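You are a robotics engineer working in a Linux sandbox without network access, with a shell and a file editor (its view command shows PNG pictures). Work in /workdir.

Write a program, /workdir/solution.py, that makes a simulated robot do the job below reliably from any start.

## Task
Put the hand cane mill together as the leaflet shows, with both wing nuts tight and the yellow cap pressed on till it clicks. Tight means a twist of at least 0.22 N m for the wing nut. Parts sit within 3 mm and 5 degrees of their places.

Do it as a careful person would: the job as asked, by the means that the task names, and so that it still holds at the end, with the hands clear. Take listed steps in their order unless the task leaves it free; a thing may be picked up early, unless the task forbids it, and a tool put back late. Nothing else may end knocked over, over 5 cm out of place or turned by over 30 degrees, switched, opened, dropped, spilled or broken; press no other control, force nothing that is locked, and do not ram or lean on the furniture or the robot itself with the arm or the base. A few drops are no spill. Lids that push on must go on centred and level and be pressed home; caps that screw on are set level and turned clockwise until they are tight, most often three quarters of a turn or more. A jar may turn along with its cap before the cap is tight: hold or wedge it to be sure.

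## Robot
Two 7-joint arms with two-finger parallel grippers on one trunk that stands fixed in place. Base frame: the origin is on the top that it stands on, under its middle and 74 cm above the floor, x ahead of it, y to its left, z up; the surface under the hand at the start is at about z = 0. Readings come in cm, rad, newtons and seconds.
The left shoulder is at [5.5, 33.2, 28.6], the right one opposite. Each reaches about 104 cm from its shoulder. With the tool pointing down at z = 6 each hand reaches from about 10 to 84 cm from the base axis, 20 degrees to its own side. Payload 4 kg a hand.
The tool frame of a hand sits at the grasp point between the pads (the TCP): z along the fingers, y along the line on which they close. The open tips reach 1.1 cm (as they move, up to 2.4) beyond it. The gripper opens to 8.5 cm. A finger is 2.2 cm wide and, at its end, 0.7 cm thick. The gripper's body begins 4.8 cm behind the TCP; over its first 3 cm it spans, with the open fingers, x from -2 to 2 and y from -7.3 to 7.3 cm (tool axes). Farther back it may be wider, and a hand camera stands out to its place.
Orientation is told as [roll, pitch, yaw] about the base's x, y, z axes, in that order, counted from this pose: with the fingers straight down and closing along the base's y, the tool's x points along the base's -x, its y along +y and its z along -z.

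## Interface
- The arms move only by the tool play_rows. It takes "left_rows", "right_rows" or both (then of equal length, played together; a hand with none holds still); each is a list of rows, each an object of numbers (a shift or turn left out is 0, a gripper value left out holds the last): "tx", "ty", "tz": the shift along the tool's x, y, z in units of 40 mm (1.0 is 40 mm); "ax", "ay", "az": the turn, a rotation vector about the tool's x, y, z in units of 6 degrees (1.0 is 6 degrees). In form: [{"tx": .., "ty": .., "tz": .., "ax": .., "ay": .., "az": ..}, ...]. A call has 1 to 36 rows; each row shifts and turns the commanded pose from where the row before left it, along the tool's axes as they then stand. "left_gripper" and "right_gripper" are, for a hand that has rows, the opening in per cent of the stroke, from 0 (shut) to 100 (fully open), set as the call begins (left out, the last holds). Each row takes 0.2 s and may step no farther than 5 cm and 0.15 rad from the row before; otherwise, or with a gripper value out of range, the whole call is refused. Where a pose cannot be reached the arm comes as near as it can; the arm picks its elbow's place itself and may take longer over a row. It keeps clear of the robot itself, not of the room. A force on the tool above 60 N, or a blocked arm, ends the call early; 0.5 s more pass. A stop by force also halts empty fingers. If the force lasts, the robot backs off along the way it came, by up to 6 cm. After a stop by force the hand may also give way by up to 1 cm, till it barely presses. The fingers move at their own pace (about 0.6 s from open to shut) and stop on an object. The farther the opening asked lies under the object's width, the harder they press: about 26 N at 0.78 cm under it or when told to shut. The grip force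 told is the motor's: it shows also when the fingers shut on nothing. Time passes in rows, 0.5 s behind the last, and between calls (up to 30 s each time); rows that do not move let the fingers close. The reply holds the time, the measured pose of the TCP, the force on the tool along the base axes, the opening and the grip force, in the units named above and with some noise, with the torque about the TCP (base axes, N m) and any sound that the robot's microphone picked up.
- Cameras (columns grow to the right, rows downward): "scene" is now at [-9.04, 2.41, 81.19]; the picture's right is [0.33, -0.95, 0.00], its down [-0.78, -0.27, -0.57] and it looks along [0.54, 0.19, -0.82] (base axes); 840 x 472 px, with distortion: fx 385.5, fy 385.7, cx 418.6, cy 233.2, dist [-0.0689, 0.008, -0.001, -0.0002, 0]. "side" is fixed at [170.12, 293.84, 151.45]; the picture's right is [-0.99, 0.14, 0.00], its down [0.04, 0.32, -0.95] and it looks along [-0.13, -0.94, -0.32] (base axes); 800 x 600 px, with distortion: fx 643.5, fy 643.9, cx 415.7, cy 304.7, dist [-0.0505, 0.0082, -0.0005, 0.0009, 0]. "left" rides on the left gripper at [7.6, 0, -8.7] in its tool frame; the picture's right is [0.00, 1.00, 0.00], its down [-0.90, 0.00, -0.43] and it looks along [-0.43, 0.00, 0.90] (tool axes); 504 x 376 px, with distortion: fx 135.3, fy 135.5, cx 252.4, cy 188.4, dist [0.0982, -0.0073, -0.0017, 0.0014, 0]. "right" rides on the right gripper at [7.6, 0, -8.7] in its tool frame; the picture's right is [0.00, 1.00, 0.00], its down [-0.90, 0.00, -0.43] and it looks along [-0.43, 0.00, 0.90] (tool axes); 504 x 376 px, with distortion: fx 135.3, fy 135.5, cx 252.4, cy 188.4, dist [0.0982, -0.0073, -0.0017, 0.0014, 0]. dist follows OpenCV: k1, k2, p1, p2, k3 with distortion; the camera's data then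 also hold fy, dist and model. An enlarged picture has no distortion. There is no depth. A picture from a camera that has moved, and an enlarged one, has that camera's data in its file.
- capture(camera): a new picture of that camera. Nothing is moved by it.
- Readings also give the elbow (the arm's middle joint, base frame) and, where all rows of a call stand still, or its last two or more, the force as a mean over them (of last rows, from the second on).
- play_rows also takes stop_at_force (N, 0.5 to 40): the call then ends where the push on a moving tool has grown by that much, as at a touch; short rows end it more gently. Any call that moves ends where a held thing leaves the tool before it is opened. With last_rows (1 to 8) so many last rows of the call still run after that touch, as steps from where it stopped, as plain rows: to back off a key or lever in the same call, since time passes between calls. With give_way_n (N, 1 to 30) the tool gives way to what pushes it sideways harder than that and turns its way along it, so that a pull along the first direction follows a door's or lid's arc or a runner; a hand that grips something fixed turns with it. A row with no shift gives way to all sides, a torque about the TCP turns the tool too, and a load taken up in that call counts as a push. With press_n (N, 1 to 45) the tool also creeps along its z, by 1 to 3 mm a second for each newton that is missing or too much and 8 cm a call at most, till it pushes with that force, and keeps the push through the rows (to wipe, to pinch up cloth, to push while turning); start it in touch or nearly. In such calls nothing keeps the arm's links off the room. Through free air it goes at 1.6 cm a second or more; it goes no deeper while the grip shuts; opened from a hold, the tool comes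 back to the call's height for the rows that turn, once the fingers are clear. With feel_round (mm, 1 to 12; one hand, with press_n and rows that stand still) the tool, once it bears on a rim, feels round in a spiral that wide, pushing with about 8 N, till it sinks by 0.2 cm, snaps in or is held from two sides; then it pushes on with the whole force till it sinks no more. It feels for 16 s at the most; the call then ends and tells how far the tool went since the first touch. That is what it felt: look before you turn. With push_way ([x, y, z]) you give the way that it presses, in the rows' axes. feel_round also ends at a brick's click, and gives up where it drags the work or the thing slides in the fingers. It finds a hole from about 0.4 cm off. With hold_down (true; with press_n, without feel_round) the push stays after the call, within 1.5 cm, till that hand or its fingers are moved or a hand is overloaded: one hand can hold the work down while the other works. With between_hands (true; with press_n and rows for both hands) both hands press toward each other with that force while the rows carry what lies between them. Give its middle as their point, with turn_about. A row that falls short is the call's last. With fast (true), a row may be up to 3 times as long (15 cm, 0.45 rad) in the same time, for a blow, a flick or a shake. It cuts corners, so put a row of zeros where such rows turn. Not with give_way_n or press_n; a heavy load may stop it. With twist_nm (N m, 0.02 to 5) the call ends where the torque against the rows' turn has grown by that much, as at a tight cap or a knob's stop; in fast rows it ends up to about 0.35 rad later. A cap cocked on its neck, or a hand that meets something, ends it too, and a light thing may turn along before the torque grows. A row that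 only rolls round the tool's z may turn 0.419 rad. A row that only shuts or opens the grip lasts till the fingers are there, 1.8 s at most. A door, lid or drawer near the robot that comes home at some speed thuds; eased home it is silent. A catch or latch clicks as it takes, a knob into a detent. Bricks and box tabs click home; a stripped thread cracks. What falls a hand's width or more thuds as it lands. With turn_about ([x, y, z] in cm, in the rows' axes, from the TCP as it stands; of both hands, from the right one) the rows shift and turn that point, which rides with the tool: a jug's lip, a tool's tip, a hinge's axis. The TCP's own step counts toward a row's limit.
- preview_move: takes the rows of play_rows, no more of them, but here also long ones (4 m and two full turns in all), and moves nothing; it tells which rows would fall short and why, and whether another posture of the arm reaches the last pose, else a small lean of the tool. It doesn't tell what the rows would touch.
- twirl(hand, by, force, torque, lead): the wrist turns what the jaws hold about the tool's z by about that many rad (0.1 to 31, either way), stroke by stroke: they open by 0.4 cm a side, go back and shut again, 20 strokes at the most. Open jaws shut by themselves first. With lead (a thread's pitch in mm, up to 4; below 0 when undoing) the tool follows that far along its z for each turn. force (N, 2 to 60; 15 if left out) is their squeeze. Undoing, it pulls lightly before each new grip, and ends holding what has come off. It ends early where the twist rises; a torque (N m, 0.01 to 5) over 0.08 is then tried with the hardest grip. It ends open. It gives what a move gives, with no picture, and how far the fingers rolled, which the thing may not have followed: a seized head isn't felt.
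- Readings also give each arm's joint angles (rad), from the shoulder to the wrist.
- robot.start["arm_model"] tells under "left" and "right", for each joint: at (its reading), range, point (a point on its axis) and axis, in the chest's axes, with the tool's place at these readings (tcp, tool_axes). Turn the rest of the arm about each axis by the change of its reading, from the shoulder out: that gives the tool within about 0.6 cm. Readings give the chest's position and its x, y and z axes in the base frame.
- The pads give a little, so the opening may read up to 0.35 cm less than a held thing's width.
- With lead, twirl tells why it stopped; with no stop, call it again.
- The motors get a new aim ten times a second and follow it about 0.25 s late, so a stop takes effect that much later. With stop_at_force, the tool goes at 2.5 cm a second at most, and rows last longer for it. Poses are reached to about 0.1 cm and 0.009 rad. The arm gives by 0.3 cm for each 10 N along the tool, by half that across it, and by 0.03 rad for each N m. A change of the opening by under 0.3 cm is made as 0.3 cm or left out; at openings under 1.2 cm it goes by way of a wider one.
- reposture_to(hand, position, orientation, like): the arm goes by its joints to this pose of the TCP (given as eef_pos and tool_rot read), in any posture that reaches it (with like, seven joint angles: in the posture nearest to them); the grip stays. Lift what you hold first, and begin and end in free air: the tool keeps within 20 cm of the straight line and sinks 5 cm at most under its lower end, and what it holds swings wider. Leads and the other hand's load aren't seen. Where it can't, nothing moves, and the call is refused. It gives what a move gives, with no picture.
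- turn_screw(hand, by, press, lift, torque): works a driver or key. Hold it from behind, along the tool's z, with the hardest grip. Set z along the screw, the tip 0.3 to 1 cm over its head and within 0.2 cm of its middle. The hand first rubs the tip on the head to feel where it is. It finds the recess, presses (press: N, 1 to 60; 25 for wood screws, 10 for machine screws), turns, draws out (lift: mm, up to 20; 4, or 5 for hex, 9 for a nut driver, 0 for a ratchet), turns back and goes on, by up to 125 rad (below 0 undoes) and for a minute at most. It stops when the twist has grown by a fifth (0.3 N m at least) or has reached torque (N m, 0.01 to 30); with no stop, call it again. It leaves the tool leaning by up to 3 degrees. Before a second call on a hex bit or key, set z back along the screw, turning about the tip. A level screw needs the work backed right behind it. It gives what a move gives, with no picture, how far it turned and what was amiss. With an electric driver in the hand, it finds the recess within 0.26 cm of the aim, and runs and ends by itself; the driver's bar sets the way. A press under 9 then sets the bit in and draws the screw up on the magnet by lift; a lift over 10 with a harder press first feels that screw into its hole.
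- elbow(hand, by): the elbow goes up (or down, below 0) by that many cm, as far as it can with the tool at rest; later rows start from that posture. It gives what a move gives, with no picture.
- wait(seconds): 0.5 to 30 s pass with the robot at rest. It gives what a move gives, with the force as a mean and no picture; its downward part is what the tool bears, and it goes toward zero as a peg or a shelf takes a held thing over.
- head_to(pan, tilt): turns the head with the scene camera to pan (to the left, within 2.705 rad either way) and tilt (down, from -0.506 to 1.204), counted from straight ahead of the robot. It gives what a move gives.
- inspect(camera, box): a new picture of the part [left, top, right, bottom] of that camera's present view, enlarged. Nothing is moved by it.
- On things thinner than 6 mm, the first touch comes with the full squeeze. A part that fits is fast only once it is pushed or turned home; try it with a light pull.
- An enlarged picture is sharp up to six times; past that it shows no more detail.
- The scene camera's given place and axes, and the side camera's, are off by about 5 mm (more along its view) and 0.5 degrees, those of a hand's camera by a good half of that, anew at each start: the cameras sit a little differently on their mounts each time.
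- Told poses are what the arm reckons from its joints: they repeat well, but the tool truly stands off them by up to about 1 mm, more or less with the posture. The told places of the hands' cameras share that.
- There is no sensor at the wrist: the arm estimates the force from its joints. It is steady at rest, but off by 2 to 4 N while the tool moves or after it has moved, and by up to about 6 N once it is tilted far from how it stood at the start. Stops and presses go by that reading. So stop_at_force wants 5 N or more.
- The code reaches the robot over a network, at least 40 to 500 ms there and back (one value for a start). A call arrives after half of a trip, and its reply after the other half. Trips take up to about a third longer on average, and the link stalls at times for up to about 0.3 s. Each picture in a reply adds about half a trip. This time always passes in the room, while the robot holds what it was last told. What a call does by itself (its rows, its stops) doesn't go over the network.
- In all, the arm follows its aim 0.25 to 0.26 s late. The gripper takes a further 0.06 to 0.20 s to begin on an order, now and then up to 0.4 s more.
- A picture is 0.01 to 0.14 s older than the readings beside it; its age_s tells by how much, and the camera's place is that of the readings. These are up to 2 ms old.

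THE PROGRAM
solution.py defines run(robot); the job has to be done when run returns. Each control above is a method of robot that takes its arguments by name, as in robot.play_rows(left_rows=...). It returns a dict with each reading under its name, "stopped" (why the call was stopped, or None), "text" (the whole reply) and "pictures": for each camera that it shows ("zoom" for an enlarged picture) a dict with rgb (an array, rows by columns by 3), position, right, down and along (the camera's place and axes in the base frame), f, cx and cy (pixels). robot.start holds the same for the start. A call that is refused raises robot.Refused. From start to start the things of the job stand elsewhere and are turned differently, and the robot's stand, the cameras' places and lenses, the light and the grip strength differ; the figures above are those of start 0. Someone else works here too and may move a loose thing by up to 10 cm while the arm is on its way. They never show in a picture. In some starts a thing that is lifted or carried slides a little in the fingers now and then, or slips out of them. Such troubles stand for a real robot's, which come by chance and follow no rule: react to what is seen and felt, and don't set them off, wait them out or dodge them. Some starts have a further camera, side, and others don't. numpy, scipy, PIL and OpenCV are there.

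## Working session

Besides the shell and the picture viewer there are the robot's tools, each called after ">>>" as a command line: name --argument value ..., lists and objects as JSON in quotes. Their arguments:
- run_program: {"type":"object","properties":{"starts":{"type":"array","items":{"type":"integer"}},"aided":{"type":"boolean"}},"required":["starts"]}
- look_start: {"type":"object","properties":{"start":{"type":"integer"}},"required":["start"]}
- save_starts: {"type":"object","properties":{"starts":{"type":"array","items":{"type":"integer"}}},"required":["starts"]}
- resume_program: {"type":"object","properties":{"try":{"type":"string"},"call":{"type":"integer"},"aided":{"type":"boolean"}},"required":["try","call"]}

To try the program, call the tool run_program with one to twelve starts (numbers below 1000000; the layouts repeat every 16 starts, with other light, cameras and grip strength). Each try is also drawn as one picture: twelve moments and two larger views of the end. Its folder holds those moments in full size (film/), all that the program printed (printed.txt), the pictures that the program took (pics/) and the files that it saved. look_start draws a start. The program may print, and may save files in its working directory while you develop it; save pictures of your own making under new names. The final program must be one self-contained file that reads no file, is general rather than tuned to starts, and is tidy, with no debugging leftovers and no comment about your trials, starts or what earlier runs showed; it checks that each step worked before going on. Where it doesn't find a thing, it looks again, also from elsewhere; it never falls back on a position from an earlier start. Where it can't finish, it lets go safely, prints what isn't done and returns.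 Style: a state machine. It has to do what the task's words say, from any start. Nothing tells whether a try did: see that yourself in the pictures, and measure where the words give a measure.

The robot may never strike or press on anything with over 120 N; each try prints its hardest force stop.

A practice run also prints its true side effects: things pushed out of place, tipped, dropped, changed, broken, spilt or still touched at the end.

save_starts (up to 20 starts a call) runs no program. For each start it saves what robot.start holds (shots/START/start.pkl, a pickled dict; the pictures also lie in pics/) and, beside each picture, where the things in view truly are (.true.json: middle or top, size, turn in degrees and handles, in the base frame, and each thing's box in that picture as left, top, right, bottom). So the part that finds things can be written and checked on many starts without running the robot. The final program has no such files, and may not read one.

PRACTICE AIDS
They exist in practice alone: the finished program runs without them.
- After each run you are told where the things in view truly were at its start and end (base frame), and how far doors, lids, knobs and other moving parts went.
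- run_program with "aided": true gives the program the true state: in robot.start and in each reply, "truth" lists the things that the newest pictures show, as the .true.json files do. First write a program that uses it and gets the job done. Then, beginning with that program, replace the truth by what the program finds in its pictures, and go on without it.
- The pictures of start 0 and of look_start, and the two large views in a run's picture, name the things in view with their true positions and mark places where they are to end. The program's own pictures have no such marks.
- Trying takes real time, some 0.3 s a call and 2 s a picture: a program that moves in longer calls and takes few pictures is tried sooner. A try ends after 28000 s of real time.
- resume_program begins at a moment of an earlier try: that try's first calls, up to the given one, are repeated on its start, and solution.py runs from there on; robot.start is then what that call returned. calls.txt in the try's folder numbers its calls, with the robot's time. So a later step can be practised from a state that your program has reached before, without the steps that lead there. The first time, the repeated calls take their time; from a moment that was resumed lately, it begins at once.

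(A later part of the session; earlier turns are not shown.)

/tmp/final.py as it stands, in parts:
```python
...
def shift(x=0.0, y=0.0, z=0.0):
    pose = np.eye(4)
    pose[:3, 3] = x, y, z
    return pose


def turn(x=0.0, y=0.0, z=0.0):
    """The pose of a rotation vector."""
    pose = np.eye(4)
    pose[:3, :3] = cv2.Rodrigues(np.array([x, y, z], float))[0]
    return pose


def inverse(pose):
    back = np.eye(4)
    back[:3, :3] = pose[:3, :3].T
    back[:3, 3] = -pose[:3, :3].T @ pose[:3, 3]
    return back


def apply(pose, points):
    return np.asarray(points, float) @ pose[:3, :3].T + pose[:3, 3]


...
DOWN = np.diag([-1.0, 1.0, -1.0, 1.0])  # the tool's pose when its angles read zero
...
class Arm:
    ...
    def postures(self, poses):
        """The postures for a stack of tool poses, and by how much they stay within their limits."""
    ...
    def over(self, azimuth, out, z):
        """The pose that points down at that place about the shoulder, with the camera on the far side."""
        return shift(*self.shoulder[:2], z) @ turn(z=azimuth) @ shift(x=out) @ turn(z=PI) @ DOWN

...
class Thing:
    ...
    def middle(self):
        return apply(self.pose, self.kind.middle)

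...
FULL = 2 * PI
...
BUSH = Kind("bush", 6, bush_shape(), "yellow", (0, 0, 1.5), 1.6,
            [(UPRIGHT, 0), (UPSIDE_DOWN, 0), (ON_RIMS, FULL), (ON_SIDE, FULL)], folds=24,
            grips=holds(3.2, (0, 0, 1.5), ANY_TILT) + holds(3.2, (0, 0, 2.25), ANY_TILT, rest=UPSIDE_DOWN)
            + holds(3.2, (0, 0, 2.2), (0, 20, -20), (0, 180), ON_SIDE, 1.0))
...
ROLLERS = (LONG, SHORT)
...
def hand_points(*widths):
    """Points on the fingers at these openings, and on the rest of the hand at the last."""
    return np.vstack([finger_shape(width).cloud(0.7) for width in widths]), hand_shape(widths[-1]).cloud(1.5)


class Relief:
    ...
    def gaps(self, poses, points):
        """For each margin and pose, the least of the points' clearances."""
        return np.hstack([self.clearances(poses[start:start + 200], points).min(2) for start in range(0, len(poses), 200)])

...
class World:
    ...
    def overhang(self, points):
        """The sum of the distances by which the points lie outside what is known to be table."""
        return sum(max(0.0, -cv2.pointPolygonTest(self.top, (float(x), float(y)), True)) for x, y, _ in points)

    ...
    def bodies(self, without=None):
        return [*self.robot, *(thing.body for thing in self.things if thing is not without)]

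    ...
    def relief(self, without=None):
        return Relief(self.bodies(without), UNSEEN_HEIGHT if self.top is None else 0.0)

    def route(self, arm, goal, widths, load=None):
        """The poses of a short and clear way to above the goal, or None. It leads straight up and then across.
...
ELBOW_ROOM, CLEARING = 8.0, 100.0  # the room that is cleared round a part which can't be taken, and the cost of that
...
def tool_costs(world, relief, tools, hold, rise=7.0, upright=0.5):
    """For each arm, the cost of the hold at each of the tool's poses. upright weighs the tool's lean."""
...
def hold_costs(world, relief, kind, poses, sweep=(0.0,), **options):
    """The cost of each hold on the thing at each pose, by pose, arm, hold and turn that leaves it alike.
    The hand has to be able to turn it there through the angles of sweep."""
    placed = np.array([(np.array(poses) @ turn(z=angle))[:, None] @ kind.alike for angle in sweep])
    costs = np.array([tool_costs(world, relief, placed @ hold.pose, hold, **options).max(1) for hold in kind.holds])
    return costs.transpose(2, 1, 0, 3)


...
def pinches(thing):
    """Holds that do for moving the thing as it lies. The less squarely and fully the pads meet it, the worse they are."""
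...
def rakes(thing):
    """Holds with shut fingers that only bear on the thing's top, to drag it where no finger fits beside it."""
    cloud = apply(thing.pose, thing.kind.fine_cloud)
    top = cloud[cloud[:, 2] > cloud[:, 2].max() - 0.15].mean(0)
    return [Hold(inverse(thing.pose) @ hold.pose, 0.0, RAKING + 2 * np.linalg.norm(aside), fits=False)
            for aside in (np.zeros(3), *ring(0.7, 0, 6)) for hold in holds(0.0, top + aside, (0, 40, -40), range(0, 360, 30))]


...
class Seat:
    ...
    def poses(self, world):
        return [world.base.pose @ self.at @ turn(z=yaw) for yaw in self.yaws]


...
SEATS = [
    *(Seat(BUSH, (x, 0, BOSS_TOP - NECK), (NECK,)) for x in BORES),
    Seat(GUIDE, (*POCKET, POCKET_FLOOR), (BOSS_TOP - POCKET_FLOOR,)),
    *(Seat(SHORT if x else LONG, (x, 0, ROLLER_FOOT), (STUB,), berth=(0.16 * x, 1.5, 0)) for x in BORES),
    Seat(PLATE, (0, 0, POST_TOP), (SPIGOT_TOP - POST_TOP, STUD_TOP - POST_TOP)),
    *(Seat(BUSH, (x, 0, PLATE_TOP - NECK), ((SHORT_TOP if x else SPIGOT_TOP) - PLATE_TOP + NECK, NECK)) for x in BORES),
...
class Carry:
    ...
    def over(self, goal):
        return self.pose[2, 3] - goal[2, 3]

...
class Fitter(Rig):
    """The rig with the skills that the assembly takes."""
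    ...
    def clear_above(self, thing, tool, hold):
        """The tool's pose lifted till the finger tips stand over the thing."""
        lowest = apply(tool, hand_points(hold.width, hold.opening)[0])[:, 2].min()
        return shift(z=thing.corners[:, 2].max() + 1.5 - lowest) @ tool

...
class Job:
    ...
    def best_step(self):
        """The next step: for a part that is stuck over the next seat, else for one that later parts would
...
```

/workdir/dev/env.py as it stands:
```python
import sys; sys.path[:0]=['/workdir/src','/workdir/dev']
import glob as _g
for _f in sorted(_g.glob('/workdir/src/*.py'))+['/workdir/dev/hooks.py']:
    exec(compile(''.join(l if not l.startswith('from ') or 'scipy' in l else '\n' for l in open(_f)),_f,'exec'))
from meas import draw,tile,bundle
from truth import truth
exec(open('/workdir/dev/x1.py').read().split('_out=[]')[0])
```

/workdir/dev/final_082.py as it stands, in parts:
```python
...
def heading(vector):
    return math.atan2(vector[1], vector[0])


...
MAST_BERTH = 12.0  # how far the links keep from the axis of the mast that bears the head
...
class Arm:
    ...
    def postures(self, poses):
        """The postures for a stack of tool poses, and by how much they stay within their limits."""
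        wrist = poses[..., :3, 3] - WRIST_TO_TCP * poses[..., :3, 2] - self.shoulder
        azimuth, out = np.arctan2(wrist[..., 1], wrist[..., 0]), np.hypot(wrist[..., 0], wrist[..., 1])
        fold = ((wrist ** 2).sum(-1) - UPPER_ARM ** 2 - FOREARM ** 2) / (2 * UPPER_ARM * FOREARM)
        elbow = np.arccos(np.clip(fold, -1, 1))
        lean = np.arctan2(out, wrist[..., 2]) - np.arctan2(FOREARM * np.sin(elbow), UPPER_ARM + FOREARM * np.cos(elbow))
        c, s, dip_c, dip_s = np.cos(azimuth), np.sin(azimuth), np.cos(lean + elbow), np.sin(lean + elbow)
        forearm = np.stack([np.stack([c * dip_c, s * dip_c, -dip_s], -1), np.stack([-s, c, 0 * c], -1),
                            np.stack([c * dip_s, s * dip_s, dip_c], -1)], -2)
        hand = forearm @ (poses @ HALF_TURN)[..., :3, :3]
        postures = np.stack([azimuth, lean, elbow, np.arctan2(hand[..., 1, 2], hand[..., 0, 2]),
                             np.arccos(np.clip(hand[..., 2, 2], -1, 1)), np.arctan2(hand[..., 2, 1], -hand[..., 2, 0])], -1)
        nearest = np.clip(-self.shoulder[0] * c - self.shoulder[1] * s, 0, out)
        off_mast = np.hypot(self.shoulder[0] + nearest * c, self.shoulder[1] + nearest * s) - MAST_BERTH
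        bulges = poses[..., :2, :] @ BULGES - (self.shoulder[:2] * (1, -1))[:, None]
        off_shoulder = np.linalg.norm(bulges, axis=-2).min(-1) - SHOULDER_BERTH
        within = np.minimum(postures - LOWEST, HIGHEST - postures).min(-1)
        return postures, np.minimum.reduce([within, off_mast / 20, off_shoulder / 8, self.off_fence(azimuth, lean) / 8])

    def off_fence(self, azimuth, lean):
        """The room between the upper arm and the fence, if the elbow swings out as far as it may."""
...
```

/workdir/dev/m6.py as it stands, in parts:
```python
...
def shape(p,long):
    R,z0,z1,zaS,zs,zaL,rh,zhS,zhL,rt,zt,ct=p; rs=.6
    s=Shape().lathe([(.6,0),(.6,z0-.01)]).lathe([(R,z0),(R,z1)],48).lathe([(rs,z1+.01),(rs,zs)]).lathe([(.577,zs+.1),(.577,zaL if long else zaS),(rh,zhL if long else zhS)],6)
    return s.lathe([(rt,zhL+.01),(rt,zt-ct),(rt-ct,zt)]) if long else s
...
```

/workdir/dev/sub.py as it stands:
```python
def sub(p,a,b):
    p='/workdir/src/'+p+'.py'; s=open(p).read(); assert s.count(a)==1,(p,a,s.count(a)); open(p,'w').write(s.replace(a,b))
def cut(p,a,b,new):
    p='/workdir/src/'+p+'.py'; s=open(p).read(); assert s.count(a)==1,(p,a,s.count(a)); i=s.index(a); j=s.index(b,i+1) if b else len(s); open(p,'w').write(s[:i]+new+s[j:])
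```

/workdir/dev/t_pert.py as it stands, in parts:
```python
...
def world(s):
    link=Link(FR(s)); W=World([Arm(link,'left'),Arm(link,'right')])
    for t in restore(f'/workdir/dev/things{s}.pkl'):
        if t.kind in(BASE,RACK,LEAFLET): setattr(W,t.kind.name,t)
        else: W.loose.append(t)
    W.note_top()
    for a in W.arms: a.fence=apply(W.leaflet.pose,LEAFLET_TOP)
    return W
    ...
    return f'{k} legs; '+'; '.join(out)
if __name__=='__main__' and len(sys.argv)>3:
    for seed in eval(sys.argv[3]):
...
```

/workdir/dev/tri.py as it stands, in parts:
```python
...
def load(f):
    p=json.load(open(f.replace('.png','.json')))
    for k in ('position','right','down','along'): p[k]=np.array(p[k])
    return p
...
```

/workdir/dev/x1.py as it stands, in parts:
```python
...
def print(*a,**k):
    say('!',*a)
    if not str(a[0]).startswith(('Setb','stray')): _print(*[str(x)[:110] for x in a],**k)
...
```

```bash
cd /workdir && cat dev/t_drop.py dev/t_route.py dev/t_map.py; cat runs/059_start82/printed.txt | uniq -c
```

```text
exec(open('/workdir/dev/t_plan.py').read().split("if __name__")[0])
import collections
rng=np.random.default_rng(int(sys.argv[1])); N=int(sys.argv[2]); res=collections.defaultdict(list)
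for kind in [k for k in PARTS if len(sys.argv)<4 or k.name[:4] in sys.argv[3:]]:
  for rest in range(len(kind.rests)):
    for n in range(N):
        s=int(rng.integers(16)); W=world(s)
        idx=rng.choice([i for i,x in enumerate(SEATS) if x.kind is kind])
        for seat in SEATS[:idx]:
            th=[t for t in W.loose if t.kind is seat.kind][0]; W.loose.remove(th); th.pose=seat.poses(W)[0]; th.rest=0; W.seated[seat]=th
        th=[t for t in W.loose if t.kind is kind][0]; R=W.relief(th); p0=th.middle; p1=W.base.middle
        while True:
            p=p0+(p1-p0)*rng.random()+rng.normal(0,5,3)
            pose=shift(*p[:2])@turn(z=rng.uniform(0,FULL))@kind.rests[rest][0]
            if R.gaps([pose],kind.cloud)[0,0]>-0.05 and W.on_top(apply(pose,kind.corners)[::7]): break
        th.pose,th.rest=pose,rest; out=''
        for k in range(7):
            cost,leg=plan(W,th,SEATS[idx])
            if not np.isfinite(cost): out+=f'FAIL(L{s} s{idx} {fmt(apply(inverse(W.base.pose),th.middle)[:2])})'; break
            if leg.rest is None: break
            out+='D' if leg.dragged else ('' if leg.hold in kind.holds else 'p')+str(leg.rest); th.pose,th.rest=leg.end,leg.rest
        else: out+='LOOP'
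        res[kind.name[:5],rest].append(out or '-')
    print(kind.name[:5],rest,' '.join(res[kind.name[:5],rest]),flush=True)
# every planned leg of the layouts, with its routes: prints FAILs, missing ways and close ways
exec(open('/workdir/dev/t_plan.py').read().split("if __name__")[0])
import types
def put(arm,pose):
    R=arm.link.readings; s=arm.side
    R[s+'_eef_pos']=pose[:3,3]; R[s+'_tool_rot']=Rotation.from_matrix((pose@DOWN)[:3,:3]).as_euler('xyz'); R[s+'_joint angles']=[0]*6+[arm.sign*arm.postures(pose)[0][5]]
def way(W,arm,goal,w,load,out,what):
    r=W.route(arm,goal,[w,w],load and types.SimpleNamespace(thing=load,grasp=inverse(load.pose)@arm.pose))
    if r is None: out.append('NOWAY '+what)
    else:
        g=W.relief(load).gaps(r[1:-1],np.vstack(hand_points(w))).min(1); m=arm.postures(np.array(r))[1].min()
        if g[1]<0.3 or m<-0.02: out.append(f'close {what} {fmt(g)} m{m:.2f}')
    put(arm,goal)
for s in map(int,sys.argv[1:]):
    W=world(s); job=Job.__new__(Job); job.world=W; job.early=0; out=[]; n=0; legs=0; last=None
    park=lambda a:a.over(1.0 if a.sign>0 else -0.8,30,46)
    for a in W.arms: put(a,park(a))
    while len(W.seated)<len(SEATS):
        cost,leg,th=job.best_step(); seat=job.seat; legs+=1
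        if not np.isfinite(cost) or legs>45: out.append(seat.kind.name+' FAIL'); break
        if last and last is not leg.arm: way(W,last,park(last),4.0,None,out,'park')
        last=arm=leg.arm; tag=f'{th.kind.name[:4]}{len(W.seated)}'
        way(W,arm,Fitter.clear_above(None,th,th.pose@leg.grasp,leg.hold),leg.hold.opening,None,out,'to '+tag)
        if not leg.dragged:
            th.pose=shift(z=3)@th.pose; put(arm,th.pose@leg.grasp)
            way(W,arm,shift(z=(seat.gates[0]+2 if leg.rest is None else 3))@leg.end@leg.grasp,leg.hold.width,th,out,'with '+tag)
        th.pose=leg.end; put(arm,Fitter.clear_above(None,th,th.pose@leg.grasp,leg.hold))
        if leg.rest is not None: th.rest=leg.rest; continue
        W.loose.remove(th); W.seated[seat]=th
    print(s,legs,'; '.join(out),flush=True)
exec(open('/workdir/dev/t_plan.py').read().split("if __name__")[0])
ims=[]
for s in map(int,sys.argv[1:]):
    W=world(s); K=5.5; im=np.full((int(90*K*.8),int(130*K*.9),3),255,np.uint8)
    P=lambda p:np.c_[(82-p[:,1])*K,(76-p[:,0])*K].astype(np.int32)
    if s%16==1: P=lambda p:np.c_[(72-p[:,1])*K,(90-p[:,0])*K].astype(np.int32)
    for sh,po in W.bodies():
        for c in sorted(sh.corners,key=lambda c:apply(po,c)[:,2].max()):
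            q=apply(po,c); h=q[:,2].max(); g=int(max(0,220-h*14)); cv2.fillConvexPoly(im,cv2.convexHull(P(q)),(g,g,min(255,g+60)))
    for t in W.loose: cv2.putText(im,t.kind.name[:2]+(str(t.rest) if t.rest else ''),tuple(map(int,P(t.middle[None])[0]+8)),0,.4,(200,0,0))
    cv2.putText(im,str(s),(5,20),0,.8,(0,0,0)); ims.append(im)
while len(ims)%2: ims.append(ims[0]*0)
cv2.imwrite('/tmp/m.png',np.vstack([np.hstack(ims[k:k+2]) for k in range(0,len(ims),2)]))
      1 Setback: the wing nut has turned in the fingers
     30 Setback: the left arm did not get there
      1 Not fitted: wing nut, gear, gear, gear, crank, cap
```

```bash
cd /workdir && cat src/e_kinds.py
```

```text
from d_arm import *  # DEV


# ----------------------------------------------------------------------------------------------
# The kinds of things: how they look, how they can lie and how they can be held
# ----------------------------------------------------------------------------------------------
class Hold:
    """The tool's pose in the frame of the thing that it holds, the width there, and how much worse it is than
    the best hold. lean and roll: how far the tool may stand from the vertical with it, and its closing line
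    from the level. fits: whether it does for fitting the part."""

    def __init__(self, pose, width, cost, lean=1.27, roll=0.1, fits=True):
        self.pose, self.width, self.cost, self.lean, self.roll, self.fits = pose, width, cost, lean, roll, fits
        self.opening = round(width + 0.8, 1) if width else 0.0


def holds(width, point, tilts, turns=(0,), rest=np.eye(4), depth=0.0, cost=0.0, aside=0.0, **limits):
    """Holds on a thing in that rest that close along y, tilted about that line and turned about the
    vertical (in degrees). The pads' ends reach down to depth under the thing's point. They lie aside
    of it toward the hand, so that they also clear the table once the thing is laid over."""
    found = []
    for tilt, about in itertools.product(np.radians(tilts), np.radians(turns)):
        above = shift(aside * np.sign(tilt), 0, 0.55 * (1 + abs(math.cos(tilt)) + abs(math.sin(tilt))) - depth)
        pose = shift(*point) @ inverse(rest) @ turn(z=about) @ above @ turn(y=tilt) @ DOWN @ shift(z=1.1 - tip_reach(width))
        found.append(Hold(pose, width, cost, **limits))
    return found


class Kind:
    """middle: the point that looks like its middle. spot: half the width of its patch of colour.
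    rests: for each way of lying on the table, the tilt and the turn after which it looks the same.
    folds: in how many turns about its z it is the same to the hand."""

    def __init__(self, name, count, shape, colour, middle, spot, rests, fill=0.85, folds=1, grips=()):
        self.name, self.count, self.shape, self.colour = name, count, shape, colour
        self.middle, self.spot, self.fill = np.array(middle, float), spot, fill
        self.corners = np.vstack(shape.corners)
        self.radius = float(np.linalg.norm(self.corners - self.middle, axis=1).max())
        self.alike = np.array([turn(z=FULL * k / folds) for k in range(folds)])
        self.holds = list(grips)
        self.rests = []
        for tilt, period in rests:
            x, y, _ = apply(tilt, self.middle)
            self.rests.append((shift(-x, -y, -apply(tilt, self.corners)[:, 2].min()) @ tilt, period))

    def cloud(self):
        return self.shape.cloud(1.0)

    def fine_cloud(self):
        return self.shape.cloud(0.25)

    def spread(self, rest):
        """How far it reaches from its middle over the table in that rest."""
        return float(np.linalg.norm(apply(self.rests[rest][0], self.corners)[:, :2], axis=1).max())

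    def turns(self, rest, step):
        """Its poses in that rest about the origin, turned from each other by about step."""
        pose, period = self.rests[rest]
        count = max(1, round(period / step))
        return [turn(z=period * k / count) @ pose for k in range(count)]


class Thing:
    """One thing of a kind, where it was last seen. rest: how it lies, or None if it leans some other way."""

    def __init__(self, kind, pose, rest=0, score=1.0):
        self.kind, self.pose, self.rest, self.score = kind, pose, rest, score
        self.longness = 0.0

    @property
    def middle(self):
        return apply(self.pose, self.kind.middle)

    @property
    def corners(self):
        return apply(self.pose, self.kind.corners)

    @property
    def period(self):
        """The turn about the vertical after which it looks the same."""
        return FULL if self.rest is None else self.kind.rests[self.rest][1]

    @property
    def doubt(self):
        """How far off it may be from where it was seen."""
        return ANYHOW if self.rest is None else FLAT * (1, 1, 1, 1, 1, self.period > 0)

    @property
    def body(self):
        return self.kind.shape, self.pose


FULL = 2 * PI
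FLAT = np.array([0.6, 0.6, 0, 0, 0, 0.15])  # how far off a thing may be that lies on the table
ANYHOW = np.array([0.5, 0.5, 0.2, 0.15, 0.15, 0.15])  # and one that leans
UPRIGHT, UPSIDE_DOWN, ON_SIDE, ON_FACE, ON_BACK = np.eye(4), turn(x=PI), turn(y=PI / 2), turn(x=PI / 2), turn(x=-PI / 2)
ON_RIMS, ON_WINGS = turn(y=1.107), turn(x=1.97)  # how a bush and a wing nut lie
ON_ONE_WING = [turn(x=1.661) @ turn(z=roll) for roll in (-0.229, 0.229)]
STEEP = (0, 20, -20, 40, -40)
ANY_TILT = (*STEEP, 55, -47, 68)
ROLLER_HOLDS = holds(1.1, (0, 0, 13.4), (0, 20, -20), lean=0.6) + holds(5.2, (0, 0, 5.6), (-45, -55, -65, -90), cost=0.5)

BASE = Kind("base", 1, base_shape(), "green", (0, -0.85, 2.5), 6.0, [(UPRIGHT, FULL)])
RACK = Kind("rack", 1, rack_shape(), "brown", (0, 0, 2.5), 4.0, [(UPRIGHT, PI)])
LEAFLET = Kind("leaflet", 1, leaflet_shape(), "pale", (7.5, 0, 13.5), 12.0, [(UPRIGHT, FULL)])
PLATE = Kind("plate", 1, plate_shape(), "green", (0, 0, 0.7), 2.2, [(UPRIGHT, PI)], folds=2,
             grips=holds(4.4, (0, 0, 0.2), (28, 40, -28, -40)) + holds(4.4, (1.2, 0, 0.2), (20, -20, 35, -35), (0, 180), cost=0.7)
             + holds(4.4, (0, 0, 0.35), (0,)))
BUSH = Kind("bush", 6, bush_shape(), "yellow", (0, 0, 1.5), 1.6,
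            [(UPRIGHT, 0), (UPSIDE_DOWN, 0), (ON_RIMS, FULL), (ON_SIDE, FULL)], folds=24,
            grips=holds(3.2, (0, 0, 1.5), ANY_TILT) + holds(3.2, (0, 0, 2.25), ANY_TILT, rest=UPSIDE_DOWN)
            + holds(3.2, (0, 0, 2.2), (0, 20, -20), (0, 180), ON_SIDE, 1.0))
CAP = Kind("cap", 1, cap_shape(), "yellow", (0, 0, 1.1), 1.2, [(UPRIGHT, 0), (UPSIDE_DOWN, 0), (ON_SIDE, FULL)], folds=24,
           grips=holds(2.5, (0, 0, 0.4), STEEP) + holds(2.5, (0, 0, 0.25), (45, -45), aside=0.35)
           + holds(2.5, (0, 0, 1.95), (0, 45, -45), rest=UPSIDE_DOWN, aside=0.35) + holds(2.5, (0, 0, 1.0), (0,), (0, 180), ON_SIDE, 0.9))
GEAR = Kind("gear", 3, gear_shape(), "red", (0, 0, 1.2), 2.8, [(UPRIGHT, PI / 3), (UPSIDE_DOWN, PI / 3), (ON_SIDE, FULL)], folds=6,
            grips=holds(2.6, (0, 0, 1.45), STEEP) + holds(5.8, (0, 0, 0.6), (45, -45), depth=0.35, cost=1.0, fits=False)
            + holds(5.8, (0, 0, 0.6), (45, -45), rest=UPSIDE_DOWN, depth=0.7, cost=1.0, fits=False))
CRANK = Kind("crank", 1, crank_shape(), "black", (4.5, 0, 1.4), 1.0, [(UPRIGHT, FULL), (ON_FACE, FULL), (ON_BACK, FULL)], 0.55,
             grips=holds(1.7, (2.3, 0, 0.9), (0, 20), (180,)) + holds(1.7, (2.3, 0, 0.9), (0, 20, -20), cost=0.3)
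             + holds(2.3, (11, 0, 4.3), (45, -45), (90, -90), depth=0.9, cost=1.0, aside=0.35, fits=False)
             + holds(2.3, (11, 0, 4.8), (0,), (90, -90), ON_FACE, 0.9, 1.0, fits=False)
             + holds(2.3, (11, 0, 4.8), (0,), (90, -90), ON_BACK, 0.9, 1.0, fits=False))
SHORT = Kind("short roller", 2, roller_shape(False), "pale", (0, 0, 7.7), 2.6, [(UPRIGHT, 0), (ON_SIDE, FULL)], 0.3, 24, ROLLER_HOLDS)
LONG = Kind("long roller", 1, roller_shape(True), "pale", (0, 0, 7.7), 2.6, [(UPRIGHT, 0), (ON_SIDE, FULL)], 0.3, 24, ROLLER_HOLDS)
GUIDE = Kind("cane guide", 1, guide_shape(), "pale", (0, 0, 4.5), 1.8,
             [(UPRIGHT, PI), (UPSIDE_DOWN, PI), (ON_FACE, FULL), (ON_SIDE, FULL)], 0.5, 2,
             holds(2.2, (0, 0, 3.7), (0, 20, -20)) + holds(2.2, (0, 0, 6.5), STEEP, cost=0.5)
             + holds(2.2, (0, 0, 3.0), STEEP, rest=UPSIDE_DOWN) + holds(2.2, (0, 0, 3.8), (0, 45, -45), (0, 180), ON_SIDE, 0.8, 0.3)
             + holds(5.0, (0, 0, 6.5), ANY_TILT, (90, -90), ON_FACE, 0.85, 0.3))
NUT = Kind("wing nut", 2, nut_shape(), "pale", (0, 0, 1.25), 1.2,
           [(UPRIGHT, PI), (ON_WINGS, FULL), (UPSIDE_DOWN, PI), *((rest, FULL) for rest in ON_ONE_WING)], 0.45, 2,
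           holds(1.7, (0, 0, 0.4), STEEP) + holds(4.2, (0, 0, 1.98), ANY_TILT, (90, -90), ON_WINGS, 0.32, fits=False)
           + holds(4.2, (0, 0.76, 1.88), (5, -5, 15, -15), (90, -90), UPSIDE_DOWN, 0.49, 2.0, fits=False)
           + [hold for rest in ON_ONE_WING
              for hold in holds(4.2, (0, 0, 1.88), ANY_TILT, (90, -90), rest, 0.6, 1.2, roll=0.25, fits=False)])
ROLLERS = (LONG, SHORT)
PARTS = (PLATE, GEAR, BUSH, CAP, CRANK, SHORT, LONG, GUIDE, NUT)
```

```bash
cd /workdir && cat > dev/t_nook.py <<'EOF'
# t_nook.py seeds [near] : a part is dropped on its way; plans and routes till it is seated
_a=sys_argv=__import__('sys').argv[:]; __import__('sys').argv=_a[:1]
exec(open('/workdir/dev/t_pert.py').read())
import types
def put(arm,pose):
    R=arm.link.readings; s=arm.side
    R[s+'_eef_pos']=pose[:3,3]; R[s+'_tool_rot']=Rotation.from_matrix((pose@DOWN)[:3,:3]).as_euler('xyz'); R[s+'_joint angles']=[0]*6+[arm.sign*arm.postures(pose)[0][5]]
def way(W,arm,goal,w,load,out,what):
    r=W.route(arm,goal,[w,w],load and types.SimpleNamespace(thing=load,grasp=inverse(load.pose)@arm.pose))
    if r is None:
        out.append(f'NOWAY {what} {fmt(arm.postures(arm.pose)[0])}>{fmt(arm.postures(goal)[0])}')
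        if STOP: raise StopIteration(W,arm,goal,w,load)
    else:
        g=W.relief(load).gaps(r[1:-1],np.vstack(hand_points(w))).min(1); m=arm.postures(np.array(r))[1].min()
        if m<-0.15: out.append(f'STRAIN {what} {m:.2f}')
    put(arm,goal)
STOP=False
park=lambda a:a.over(1.0 if a.sign>0 else -0.8,30,46)
def play(W,th0,out,limit=14):
    job=Job.__new__(Job); job.world=W; job.early=0; last=None; legs=0
    for a in W.arms: put(a,park(a))
    while th0 in W.loose:
        cost,leg,th=job.best_step(); seat=job.seat
        if not np.isfinite(cost) or legs>limit: out.append(f'FAIL at {len(W.seated)} {fmt(th.middle)} r{th.rest}'); break
        mine=th is th0 or cost>CLEARING
        if mine:
            legs+=1
            if last and last is not leg.arm: way(W,last,park(last),4.0,None,out,'park')
            last=arm=leg.arm; out.append(f"{len(W.seated)}{arm.side[0]}{'D' if leg.dragged else ''}{'' if leg.rest is None else leg.rest}")
            way(W,arm,Fitter.clear_above(None,th,th.pose@leg.grasp,leg.hold),leg.hold.opening,None,out,'to')
            if not leg.dragged:
                th.pose=shift(z=3)@th.pose; put(arm,th.pose@leg.grasp)
                way(W,arm,shift(z=(seat.gates[0]+2 if leg.rest is None else 3))@leg.end@leg.grasp,leg.hold.width,th,out,'with')
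        elif last: way(W,last,park(last),4.0,None,out,'park'); last=None
        th.pose=leg.end
        if mine: put(arm,Fitter.clear_above(None,th,th.pose@leg.grasp,leg.hold))
        if leg.rest is not None: th.rest=leg.rest; continue
        W.loose.remove(th); W.seated[seat]=th
def setup(seed,near):
    rng=np.random.default_rng(seed)
    while True:
        s=int(rng.integers(16)); W=world(s)
        if near and W.base.middle[0]>35: continue
        idx=int(rng.integers(len(SEATS))); kind=SEATS[idx].kind; rest=int(rng.integers(len(kind.rests))) if kind not in ROLLERS else 1
        for seat in SEATS[:idx]:
            c=[t for t in W.loose if t.kind is seat.kind]; th=c[rng.integers(len(c))]; W.loose.remove(th); th.pose=seat.poses(W)[0]; th.rest=0; W.seated[seat]=th
        c=[t for t in W.loose if t.kind is kind]; th=c[rng.integers(len(c))]; R=W.relief(th); p0=th.middle; p1=W.base.middle
        for _ in range(30):
            p=p0+(p1-p0)*rng.random()+rng.normal(0,7,3)
            pose=shift(*p[:2])@turn(z=rng.uniform(0,FULL))@kind.rests[rest][0]
            if (not near or p[0]<W.base.middle[0]-5) and R.gaps([pose],kind.cloud)[0,0]>-0.05 and not W.overhang(apply(pose,kind.corners)[::7]):
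                th.pose,th.rest=pose,rest
                return W,th,f'L{s} s{idx} {kind.name[:5]} r{rest} {fmt(th.middle[:2])}'
if __name__=='__main__' and len(_a)>1:
    for seed in eval(_a[1]):
        W,th,name=setup(seed,len(_a)>2); out=[]; t0=time.time(); play(W,th,out)
        print(seed,name,' '.join(out),f'{time.time()-t0:.0f}s',flush=True)
EOF
cat > /tmp/b.py <<'EOF'
exec(open('/workdir/dev/t_nook.py').read())
for p in ((8.3,20.3),(11,25.5)):
  for idx in (0,10):
    W=world(6)
    th=min((t for t in W.loose if t.kind is BUSH),key=lambda t:t.middle[0])
    for seat in SEATS[:idx]:
        c=[t for t in W.loose if t.kind is seat.kind and t is not th][0]; W.loose.remove(c); c.pose=seat.poses(W)[0]; c.rest=0; W.seated[seat]=c
    th.pose,th.rest=shift(*p)@BUSH.rests[1][0],1; out=[]; play(W,th,out); print(p,idx,' '.join(out),flush=True)
EOF
(timeout 500 python3 dev/t_nook.py "range(60)" near > /tmp/n1.txt 2>&1 &) ; timeout 400 python3 /tmp/b.py; cat /tmp/n1.txt
```

```text
(8.3, 20.3) 0 10l3 NOWAY to [1.00 -.02 1.4 .00 1.8 -.00]>[-2.4 .77 2.4 .51 .77 -.04] STRAIN with -0.41 10l
(8.3, 20.3) 10 10l3 NOWAY to [1.00 -.02 1.4 .00 1.8 -.00]>[-2.4 .77 2.4 .51 .77 -.04] STRAIN with -0.41 10l
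(11, 25.5) 0 0lD1 10l3 NOWAY to [1.00 -.02 1.4 .00 1.8 -.00]>[-2.2 .77 2.3 .39 .84 .01] STRAIN with -0.69 10l
(11, 25.5) 10 FAIL at 10 [11.0 25.5 1.0] r1
0 L11 s3 cane  r1 [12.3 62.8] 3l3 3l 3s
1 L7 s9 bush r3 [19.8 21.4] 10r2 10l 6s
2 L14 s12 wing  r1 [20.1 38.6] 12lD1 12l0 12l 6s
3 L3 s3 cane  r3 [25.4 50.2] 3l0 3r 6s
4 L11 s16 crank r2 [15.0 51.8] 16l2 16r0 16l 4s
5 L6 s17 cap r1 [4.2 21.6] 17l2 NOWAY to [1.00 -.02 1.4 .00 1.8 -.00]>[-2.4 .76 2.3 .30 .85 .03] STRAIN with -0.87 17l0 17l 2s
6 L7 s9 bush r2 [18.1 6.7] 10l 3s
```

```bash
cd /workdir && python3 - <<'EOF'
exec(open('/workdir/dev/sub.py').read())
sub('d_arm','''        off_mast = np.hypot(self.shoulder[0] + nearest * c, self.shoulder[1] + nearest * s) - MAST_BERTH
''','''        off_mast = np.hypot(self.shoulder[0] + nearest * c, self.shoulder[1] + nearest * s) - MAST_BERTH
        short_of_mast = self.sign * (azimuth - heading(-self.shoulder))
''')
sub('d_arm','''        return postures, np.minimum.reduce([within, off_mast / 20, off_shoulder / 8, self.off_fence(azimuth, lean) / 8])''',
'''        return postures, np.minimum.reduce([within, short_of_mast, off_mast / 20, off_shoulder / 8, self.off_fence(azimuth, lean) / 8])''')
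EOF
awk '{ if (length>m) m=length } END {print m}' dev/final_082.py; timeout 400 python3 /tmp/b.py; sleep 200; cat /tmp/n1.txt
```

```text
140
(8.3, 20.3) 0 0r3 10l
(8.3, 20.3) 10 10l1 10r3 10l
(11, 25.5) 0 0lD1 0r3 10l
(11, 25.5) 10 FAIL at 10 [11.0 25.5 1.0] r1
0 L11 s3 cane  r1 [12.3 62.8] 3l3 3l 3s
1 L7 s9 bush r3 [19.8 21.4] 10r2 10l 6s
2 L14 s12 wing  r1 [20.1 38.6] 12lD1 12l0 12l 6s
3 L3 s3 cane  r3 [25.4 50.2] 3l0 3r 6s
4 L11 s16 crank r2 [15.0 51.8] 16l2 16r0 16l 4s
5 L6 s17 cap r1 [4.2 21.6] 17l2 NOWAY to [1.00 -.02 1.4 .00 1.8 -.00]>[-2.4 .76 2.3 .30 .85 .03] STRAIN with -0.87 17l0 17l 2s
6 L7 s9 bush r2 [18.1 6.7] 10l 3s
7 L15 s11 wing  r3 [20.2 46.1] 12l3 12l0 12l 10s
8 L6 s12 wing  r0 [10.0 22.7] 12lD0 NOWAY to [1.00 -.02 1.4 .00 1.8 -.00]>[-2.2 .68 2.5 .48 .66 -.03] 12l0 STRAIN with -0.95 12l 4s
9 L6 s15 gear r2 [11.7 45.7] 15l2 15l 1s
10 L6 s16 crank r2 [9.4 49.4] 16l2 16r0 16l 4s
11 L14 s13 gear r1 [16.0 31.0] 15l2 15l 2s
12 L15 s17 cap r0 [21.5 14.9] 17r 1s
13 L14 s15 gear r2 [15.7 53.1] 15l 0s
14 L11 s6 short r1 [6.5 14.3] 6r1 6l0 6l 5s
15 L14 s12 wing  r3 [19.5 62.7] 12l0 12l 2s
16 L14 s8 bush r0 [18.0 -10.3] 10l 2s
17 L11 s15 gear r0 [14.5 53.6] 15l 0s
18 L15 s5 short r1 [14.7 25.2] 6r0 6l 3s
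19 L15 s12 wing  r0 [21.1 29.1] 12r0 12l 3s
20 L7 s9 bush r0 [9.3 12.5] 10l 3s
21 L15 s13 gear r2 [17.6 23.8] 13r2 15l 5s
22 L3 s16 crank r0 [21.7 41.1] 16l0 16l 1s
23 L7 s8 bush r3 [16.1 18.3] 10r2 10l 6s
24 L6 s5 short r1 [2.3 16.8] 5l0 FAIL at 6 [2.3 16.8 2.6] r1 6s
25 L3 s3 cane  r2 [22.4 50.2] 3l2 3l 6s
26 L3 s9 bush r3 [24.5 6.7] 9l3 10l 5s
27 L11 s3 cane  r1 [12.5 46.0] 3l2 3l 2s
28 L3 s15 gear r2 [23.1 44.3] 15l 1s
29 L7 s3 cane  r0 [20.0 38.1] 3r 2s
30 L11 s13 gear r2 [3.1 24.8] 15l2 NOWAY to [1.00 -.02 1.4 .00 1.8 -.00]>[-2.6 .67 2.4 .22 .89 .03] STRAIN with -0.89 15l 2s
31 L14 s8 bush r0 [21.9 22.5] 8rD0 9r 3s
32 L14 s2 bush r3 [21.2 22.2] 2r3 10l 10s
33 L11 s0 bush r3 [9.0 13.0] 0l3 9l 16s
34 L7 s12 wing  r0 [22.5 36.6] 12l0 FAIL at 12 [22.5 36.6 1.2] r0 8s
35 L6 s3 cane  r3 [11.8 64.1] 3l0 3l 2s
36 L6 s3 cane  r1 [15.2 69.6] 3l2 3l 2s
37 L11 s11 wing  r3 [15.5 42.9] 11l3 11l0 11l 6s
38 L3 s8 bush r1 [23.5 7.8] 10l1 10l3 10l 8s
39 L14 s17 cap r2 [20.2 30.9] 17r2 17r0 17l 2s
40 L15 s9 bush r1 [18.2 14.6] 10l3 10l 4s
41 L15 s12 wing  r0 [25.3 46.7] 12l0 12l 2s
42 L11 s6 short r1 [6.9 19.6] 6l1 6r0 6l 5s
43 L6 s0 bush r2 [8.6 25.3] FAIL at 10 [8.6 25.3 1.5] r2 25s
44 L6 s1 bush r3 [11.7 12.8] 1l3 10l 8s
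45 L14 s10 bush r2 [22.0 8.3] 10r2 10l 2s
46 L14 s3 cane  r0 [22.9 37.9] 3l 1s
47 L11 s11 wing  r4 [8.3 43.0] 11l4 11l0 11l 7s
48 L6 s8 bush r2 [12.8 6.4] FAIL at 10 [12.8 6.4 1.5] r2 11s
49 L6 s9 bush r2 [11.7 17.9] FAIL at 10 [11.7 17.9 1.5] r2 6s
50 L11 s15 gear r2 [15.2 47.1] 15l2 15l 3s
51 L6 s16 crank r2 [14.8 52.5] 16lD2 16l0 16l 3s
52 L15 s11 wing  r1 [22.0 43.3] 11l0 11l 4s
53 L11 s14 gear r0 [8.3 71.0] 14l 0s
54 L15 s4 long  r1 [16.8 19.1] 4l1 4r 5s
55 L15 s14 gear r2 [19.7 27.0] 14r2 14l 3s
56 L11 s15 gear r0 [7.8 49.6] 15l 0s
57 L11 s2 bush r0 [12.7 42.3] 10l 7s
58 L7 s11 wing  r0 [21.6 56.5] 11l0 11r 6s
59 L11 s14 gear r1 [9.2 54.0] 15l2 15l 1s
```

```bash
cd /workdir && (timeout 550 python3 dev/t_plan.py 0 1 2 3 4 5 6 7 8 9 10 11 12 13 14 15 > /tmp/p_new.txt 2>&1 &) ; timeout 500 python3 dev/t_nook.py "[5,8,24,30,34,43,48,49,*range(60,110)]" near; cat /tmp/p_new.txt | cut -c1-330
```

```text
5 L6 s17 cap r1 [4.2 21.6] 17rD1 17l2 17l0 17l 4s
8 L6 s12 wing  r0 [10.0 22.7] FAIL at 12 [10.0 22.7 1.2] r0 3s
24 L6 s5 short r1 [2.3 16.8] 5l0 FAIL at 6 [2.3 16.8 2.6] r1 7s
30 L11 s13 gear r2 [3.1 24.8] 13r2 15l 3s
34 L7 s12 wing  r0 [22.5 36.6] 12l0 FAIL at 12 [22.5 36.6 1.2] r0 8s
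43 L6 s0 bush r2 [8.6 25.3] FAIL at 10 [8.6 25.3 1.5] r2 24s
48 L6 s8 bush r2 [12.8 6.4] FAIL at 9 [10.1 14.0 1.5] r0 21s
49 L6 s9 bush r2 [11.7 17.9] FAIL at 10 [11.7 17.9 1.5] r2 6s
60 L6 s16 crank r2 [9.3 69.8] 16l0 16l 1s
61 L6 s6 short r1 [10.7 15.8] FAIL at 6 [10.7 15.8 2.6] r1 2s
62 L7 s10 bush r2 [20.9 16.6] 10r2 10l 4s
63 L3 s11 wing  r1 [25.4 44.5] 11l0 11l 6s
64 L15 s4 long  r1 [17.4 1.9] 4l1 4l 2s
65 L7 s13 gear r0 [16.7 13.7] 14l 1s
66 L15 s16 crank r0 [23.3 52.5] 16l0 16l 1s
67 L11 s8 bush r3 [7.8 11.3] 8r3 10l 3s
68 L7 s8 bush r2 [21.8 10.4] 10l 4s
69 L7 s14 gear r2 [13.9 30.9] 14l2 15r 2s
70 L6 s5 short r1 [8.6 -8.3] FAIL at 6 [8.6 -8.3 2.6] r1 6s
71 L7 s1 bush r2 [17.6 12.0] 10r2 10l 10s
72 L15 s15 gear r1 [21.3 45.5] 15l2 15l 1s
73 L7 s14 gear r0 [20.8 32.0] 14r0 14l 2s
74 L3 s16 crank r1 [19.8 39.4] FAIL at 16 [19.8 39.4 1.3] r1 2s
75 L3 s3 cane  r0 [25.1 47.3] 3l 4s
76 L7 s17 cap r1 [19.9 52.8] 17l2 17l0 17l 2s
77 L3 s15 gear r1 [18.5 22.3] 15rD1 15l2 15l 6s
78 L7 s1 bush r0 [19.1 11.6] 9l 6s
79 L14 s15 gear r0 [24.2 45.4] 15l 0s
80 L14 s13 gear r0 [15.8 25.1] 15l 1s
81 L6 s0 bush r0 [10.1 20.9] 0r 1s
82 L14 s14 gear r2 [20.2 44.0] 15l 1s
83 L11 s5 short r1 [4.6 18.0] FAIL at 6 [4.6 18.0 2.6] r1 6s
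84 L11 s3 cane  r3 [3.8 55.2] 3lD3 3l0 3r 4s
85 L11 s0 bush r3 [11.2 10.0] 0r3 9r 15s
86 L15 s11 wing  r0 [20.5 25.8] 11rD0 11r 4s
87 L3 s3 cane  r1 [21.0 56.7] 3l2 3l 5s
88 L3 s16 crank r2 [16.2 48.9] 16l2 16r0 16l 3s
89 L14 s15 gear r0 [20.4 36.6] 15r0 NOWAY to [-.80 -.02 1.4 .00 1.8 .00]>[1.4 1.3 .45 .00 1.4 -1.1] 15l 3s
90 L11 s6 short r1 [8.7 20.2] FAIL at 6 [8.7 20.2 2.6] r1 2s
91 L11 s5 short r1 [6.0 11.2] 5rD1 6r0 6l 5s
92 L7 s10 bush r3 [17.5 9.9] 10r2 10l 3s
93 L7 s9 bush r3 [17.9 5.4] 10r2 10l 5s
94 L3 s17 cap r2 [17.8 46.3] 17l0 17l 1s
95 L7 s9 bush r0 [25.2 6.8] 10l 3s
96 L11 s14 gear r2 [8.5 66.5] 15l0 15l 1s
97 L3 s17 cap r0 [19.6 49.0] 17l0 17r 1s
98 L15 s13 gear r2 [25.5 47.5] 14l 3s
99 L15 s9 bush r3 [19.5 .05] 9l3 10l 5s
100 L7 s0 bush r2 [15.5 17.3] 10r2 10l 12s
101 L15 s12 wing  r1 [24.4 45.1] 12l0 12l 2s
102 L7 s2 bush r2 [10.8 19.6] 2r3 10l 7s
103 L3 s12 wing  r0 [22.4 42.0] 12l0 12l 3s
104 L11 s15 gear r1 [15.9 56.2] 15l2 15l 1s
105 L15 s17 cap r2 [18.3 24.6] 17l2 17r0 17r 4s
106 L7 s11 wing  r3 [22.8 61.3] 11l0 11l 5s
107 L14 s8 bush r3 [21.4 20.3] 8r3 10l 4s
108 L15 s11 wing  r0 [25.5 41.6] 11lD0 11l0 11r 7s
109 L6 s13 gear r0 [13.6 44.6] 15l 1s
0 5s *plat l8.4D(20>20r0); *wing l17.4D(20>20r1); shor l6.7(25>65r0); plat l3.2(20>20); wing l8.8(47>66r0); wing l12.6(0>0r1); wing l8.5(47>66r0); gear l3.2(20>20); cap r5.1(20>20r0)
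1 2s *plat r8.0D(20>20r0); shor l7.4(25>65r0); plat l2.9(20>20); bush r7.2(40>50r3); wing l12.7(0>0r1); wing l8.6(47>66r0); wing l14.8(40>40r1); wing l8.9(47>66r0)
2 2s plat l2.9(20>20); bush r3.2(20>20); wing l8.8(47>66r0); wing l13.6(0>0r1); wing l9.3(47>66r0)
3 2s *plat l7.5D(20>20r0); *cran l9.7D(40>40r0); plat l3.0(20>20); wing l8.9(47>66r0); wing l13.3(20>20r1); wing l9.4(47>66r0); gear l3.4(40>40); cran l3.7(20>20); cap l5.0(20>20r0)
4 3s *wing l16.9(20>6r4); shor l10.7(0>0r1); shor l5.7(35>55r0); plat l2.9(20>20); wing l8.4(40>55r0); wing l9.0(47>66r0)
5 3s shor r5.8(25>65r0); plat l2.9(20>20); bush r3.0(20>20); wing l8.6(47>66r0); wing l12.8(0>0r1); wing l8.3(47>66r0); gear r7.4(20>20r0); cap l4.7(20>20r0)
6 2s shor l3.3(20>20); plat l5.2(20>20); wing l9.4(47>66r0); wing l11.7(47>66r0); wing l2.8(0>0); gear l2.9(40>40); cran l4.2(20>20)
7 2s *gear r5.8(20>20r0); plat l3.0(20>20); wing l8.6(47>66r0); wing l10.7(47>66r0); cap l5.0(20>20r0)
8 3s *shor l16.7D(20>20r1); shor r7.8(25>65r0); plat l3.2(20>20); bush l3.2(40>40); wing l10.5(47>66r0); wing l12.5(20>20r1); wing r8.3(47>66r0); gear l2.5(40>40); cap l5.0(20>20r0)
9 2s shor r6.5(25>65r0); plat l4.2(20>20); wing l8.7(47>66r0); wing l13.2(0>0r1); wing r8.2(47>66r0); cran l3.0(20>20)
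10 3s plat r4.1(20>20); wing l12.6(20>20r1); wing r8.4(47>66r0); wing l13.8(20>20r1); wing r8.3(47>66r0); cran l3.2(0>0)
11 2s long r6.6(25>65r0); shor l6.7(35>55r0); plat l4.0(20>20); bush r8.4(55>35r3); bush l3.3(50>40); wing l10.2(47>66r0); wing l17.3(20>20r1); wing l12.4(47>66r0); wing l2.8(0>0); cran l4.6(20>20)
12 3s shor r12.9(0>0r1); shor r5.8(35>55r0); plat l2.9(20>20); bush r5.7(5>5r2); wing l12.4(0>0r1); wing r8.2(47>66r0); wing l14.0(0>0r1); wing r8.3(47>66r0); gear r3.8(20>20)
13 3s *plat l8.8D(0>0r0); shor l6.1(35>55r0); plat l3.2(20>20); bush r4.0(20>20); wing l13.3(40>40r1); wing l8.7(47>66r0); wing l15.3(40>40r1); wing l9.2(47>66r0)
```

```bash
cd /workdir && cat dev/t_why.py | head -40; cat > /tmp/c.py <<'EOF'
exec(open('/workdir/dev/t_nook.py').read())
ims=[]
def pic(W,th,name):
    K=6; im=np.full((400,420,3),255,np.uint8); c=th.middle
    P=lambda p:np.c_[210+(c[1]-p[:,1])*K,200+(c[0]-p[:,0])*K].astype(np.int32)
    solids=[apply(po,c_) for sh,po in W.bodies() for c_ in sh.corners]
    for q in sorted(solids,key=lambda q:q[:,2].max()):
        h=q[:,2].max(); g=int(max(0,220-h*12)); cv2.fillConvexPoly(im,cv2.convexHull(P(q)),(g,g,min(255,g+60)))
    for q in th.kind.shape.corners: cv2.polylines(im,[cv2.convexHull(P(apply(th.pose,q)))],True,(0,200,0))
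    cv2.polylines(im,[P(W.top)],True,(255,0,0))
    cv2.putText(im,name,(5,15),0,.45,(0,0,0)); ims.append(im)
for seed in [8,24,34,43,48,49,61,70,74,83,90,89]:
    W,th,name=setup(seed,True); out=[]; play(W,th,out)
    now=W.relief(th)
    a=hold_costs(W,now,th.kind,[th.pose]).min()
    P=[tool_costs(W,now,th.pose[None]@h.pose,h).min() for h in pinches(th)]
    R=[tool_costs(W,now,th.pose[None]@h.pose,h).min() for h in rakes(th)]
    print(seed,name,out[-1][:30],'holds',a,'pinches',np.isfinite(P).sum(),len(P),'rakes',np.isfinite(R).sum(),len(R),flush=True)
    pic(W,th,f'{seed} {name}')
cv2.imwrite('/tmp/m.png',np.vstack([np.hstack(ims[k:k+4]) for k in range(0,12,4)]))
EOF
(timeout 570 python3 dev/t_nook.py "range(200,320)" > /tmp/n2.txt 2>&1 &) ; python3 /tmp/c.py
```

```text
exec(open('/workdir/dev/t_plan.py').read().split("if __name__")[0])
def why(W,th,relief):
    kind=th.kind; T=np.array([th.pose@a@h.pose for h in kind.holds for a in kind.alike]); H=[h for h in kind.holds for a in kind.alike]
    lev=(np.abs(T[:,2,1])<0.1)&(T[:,2,2]<-0.3); T=T[lev]; H=[h for h,l in zip(H,lev) if l]
    reach=np.array([np.isfinite(reach_costs(a,T,7)) for a in W.arms]).any(0)
    f=np.array([relief.gaps(t[None],hand_points(h.width,h.opening)[0])[0,0]>0.1 for t,h in zip(T,H)])
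    g=np.array([relief.gaps(t[None],hand_points(h.width,h.opening)[1])[1,0]>0.4 for t,h in zip(T,H)])
    return f'n{len(T)} reach{reach.sum()} fing{f.sum()} hand{g.sum()} f&h{(f&g).sum()} all{(f&g&reach).sum()}'
for s in map(int,sys.argv[1:]):
    W=world(s); W0=world(s)
    for seat in SEATS:
        c=[t for t in W.loose if t.kind is seat.kind]
        cost,th=min(((plan(W,t,seat)[0],t) for t in c),key=lambda x:x[0])
        if not np.isfinite(cost):
            t0=min(W0.loose,key=lambda t:np.linalg.norm(t.middle-th.middle))
            print(s,th.kind.name,th.middle.round(0),th.rest,'now:',why(W,th,W.relief(th)),'| start:',why(W0,t0,W0.relief(t0)),'| stands',len(stands(W,th)))
        W.loose.remove(th); th.pose=seat.poses(W)[0]; W.seated.append(th)
8 L6 s12 wing  r0 [10.0 22.7] FAIL at 12 [10.0 22.7 1.2] r0 holds inf pinches 0 426 rakes 0 252
24 L6 s5 short r1 [2.3 16.8] FAIL at 6 [2.3 16.8 2.6] r1 holds inf pinches 0 480 rakes 14 252
34 L7 s12 wing  r0 [22.5 36.6] FAIL at 12 [22.5 36.6 1.2] r0 holds inf pinches 0 429 rakes 0 252
43 L6 s0 bush r2 [8.6 25.3] FAIL at 10 [8.6 25.3 1.5] r2 holds inf pinches 0 905 rakes 0 252
48 L6 s8 bush r2 [12.8 6.4] FAIL at 9 [10.1 14.0 1.5] r0 holds inf pinches 0 930 rakes 14 252
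49 L6 s9 bush r2 [11.7 17.9] FAIL at 10 [11.7 17.9 1.5] r2 holds inf pinches 0 907 rakes 0 252
61 L6 s6 short r1 [10.7 15.8] FAIL at 6 [10.7 15.8 2.6] r1 holds inf pinches 0 480 rakes 0 252
70 L6 s5 short r1 [8.6 -8.3] FAIL at 6 [8.6 -8.3 2.6] r1 holds inf pinches 0 475 rakes 45 252
74 L3 s16 crank r1 [19.8 39.4] FAIL at 16 [19.8 39.4 1.3] r1 holds inf pinches 7 507 rakes 21 252
83 L11 s5 short r1 [4.6 18.0] FAIL at 6 [4.6 18.0 2.6] r1 holds inf pinches 0 488 rakes 21 252
90 L11 s6 short r1 [8.7 20.2] FAIL at 6 [8.7 20.2 2.6] r1 holds inf pinches 0 478 rakes 0 252
89 L14 s15 gear r0 [20.4 36.6] 15l holds 0.3610115092624895 pinches 346 1293 rakes 0 252
```

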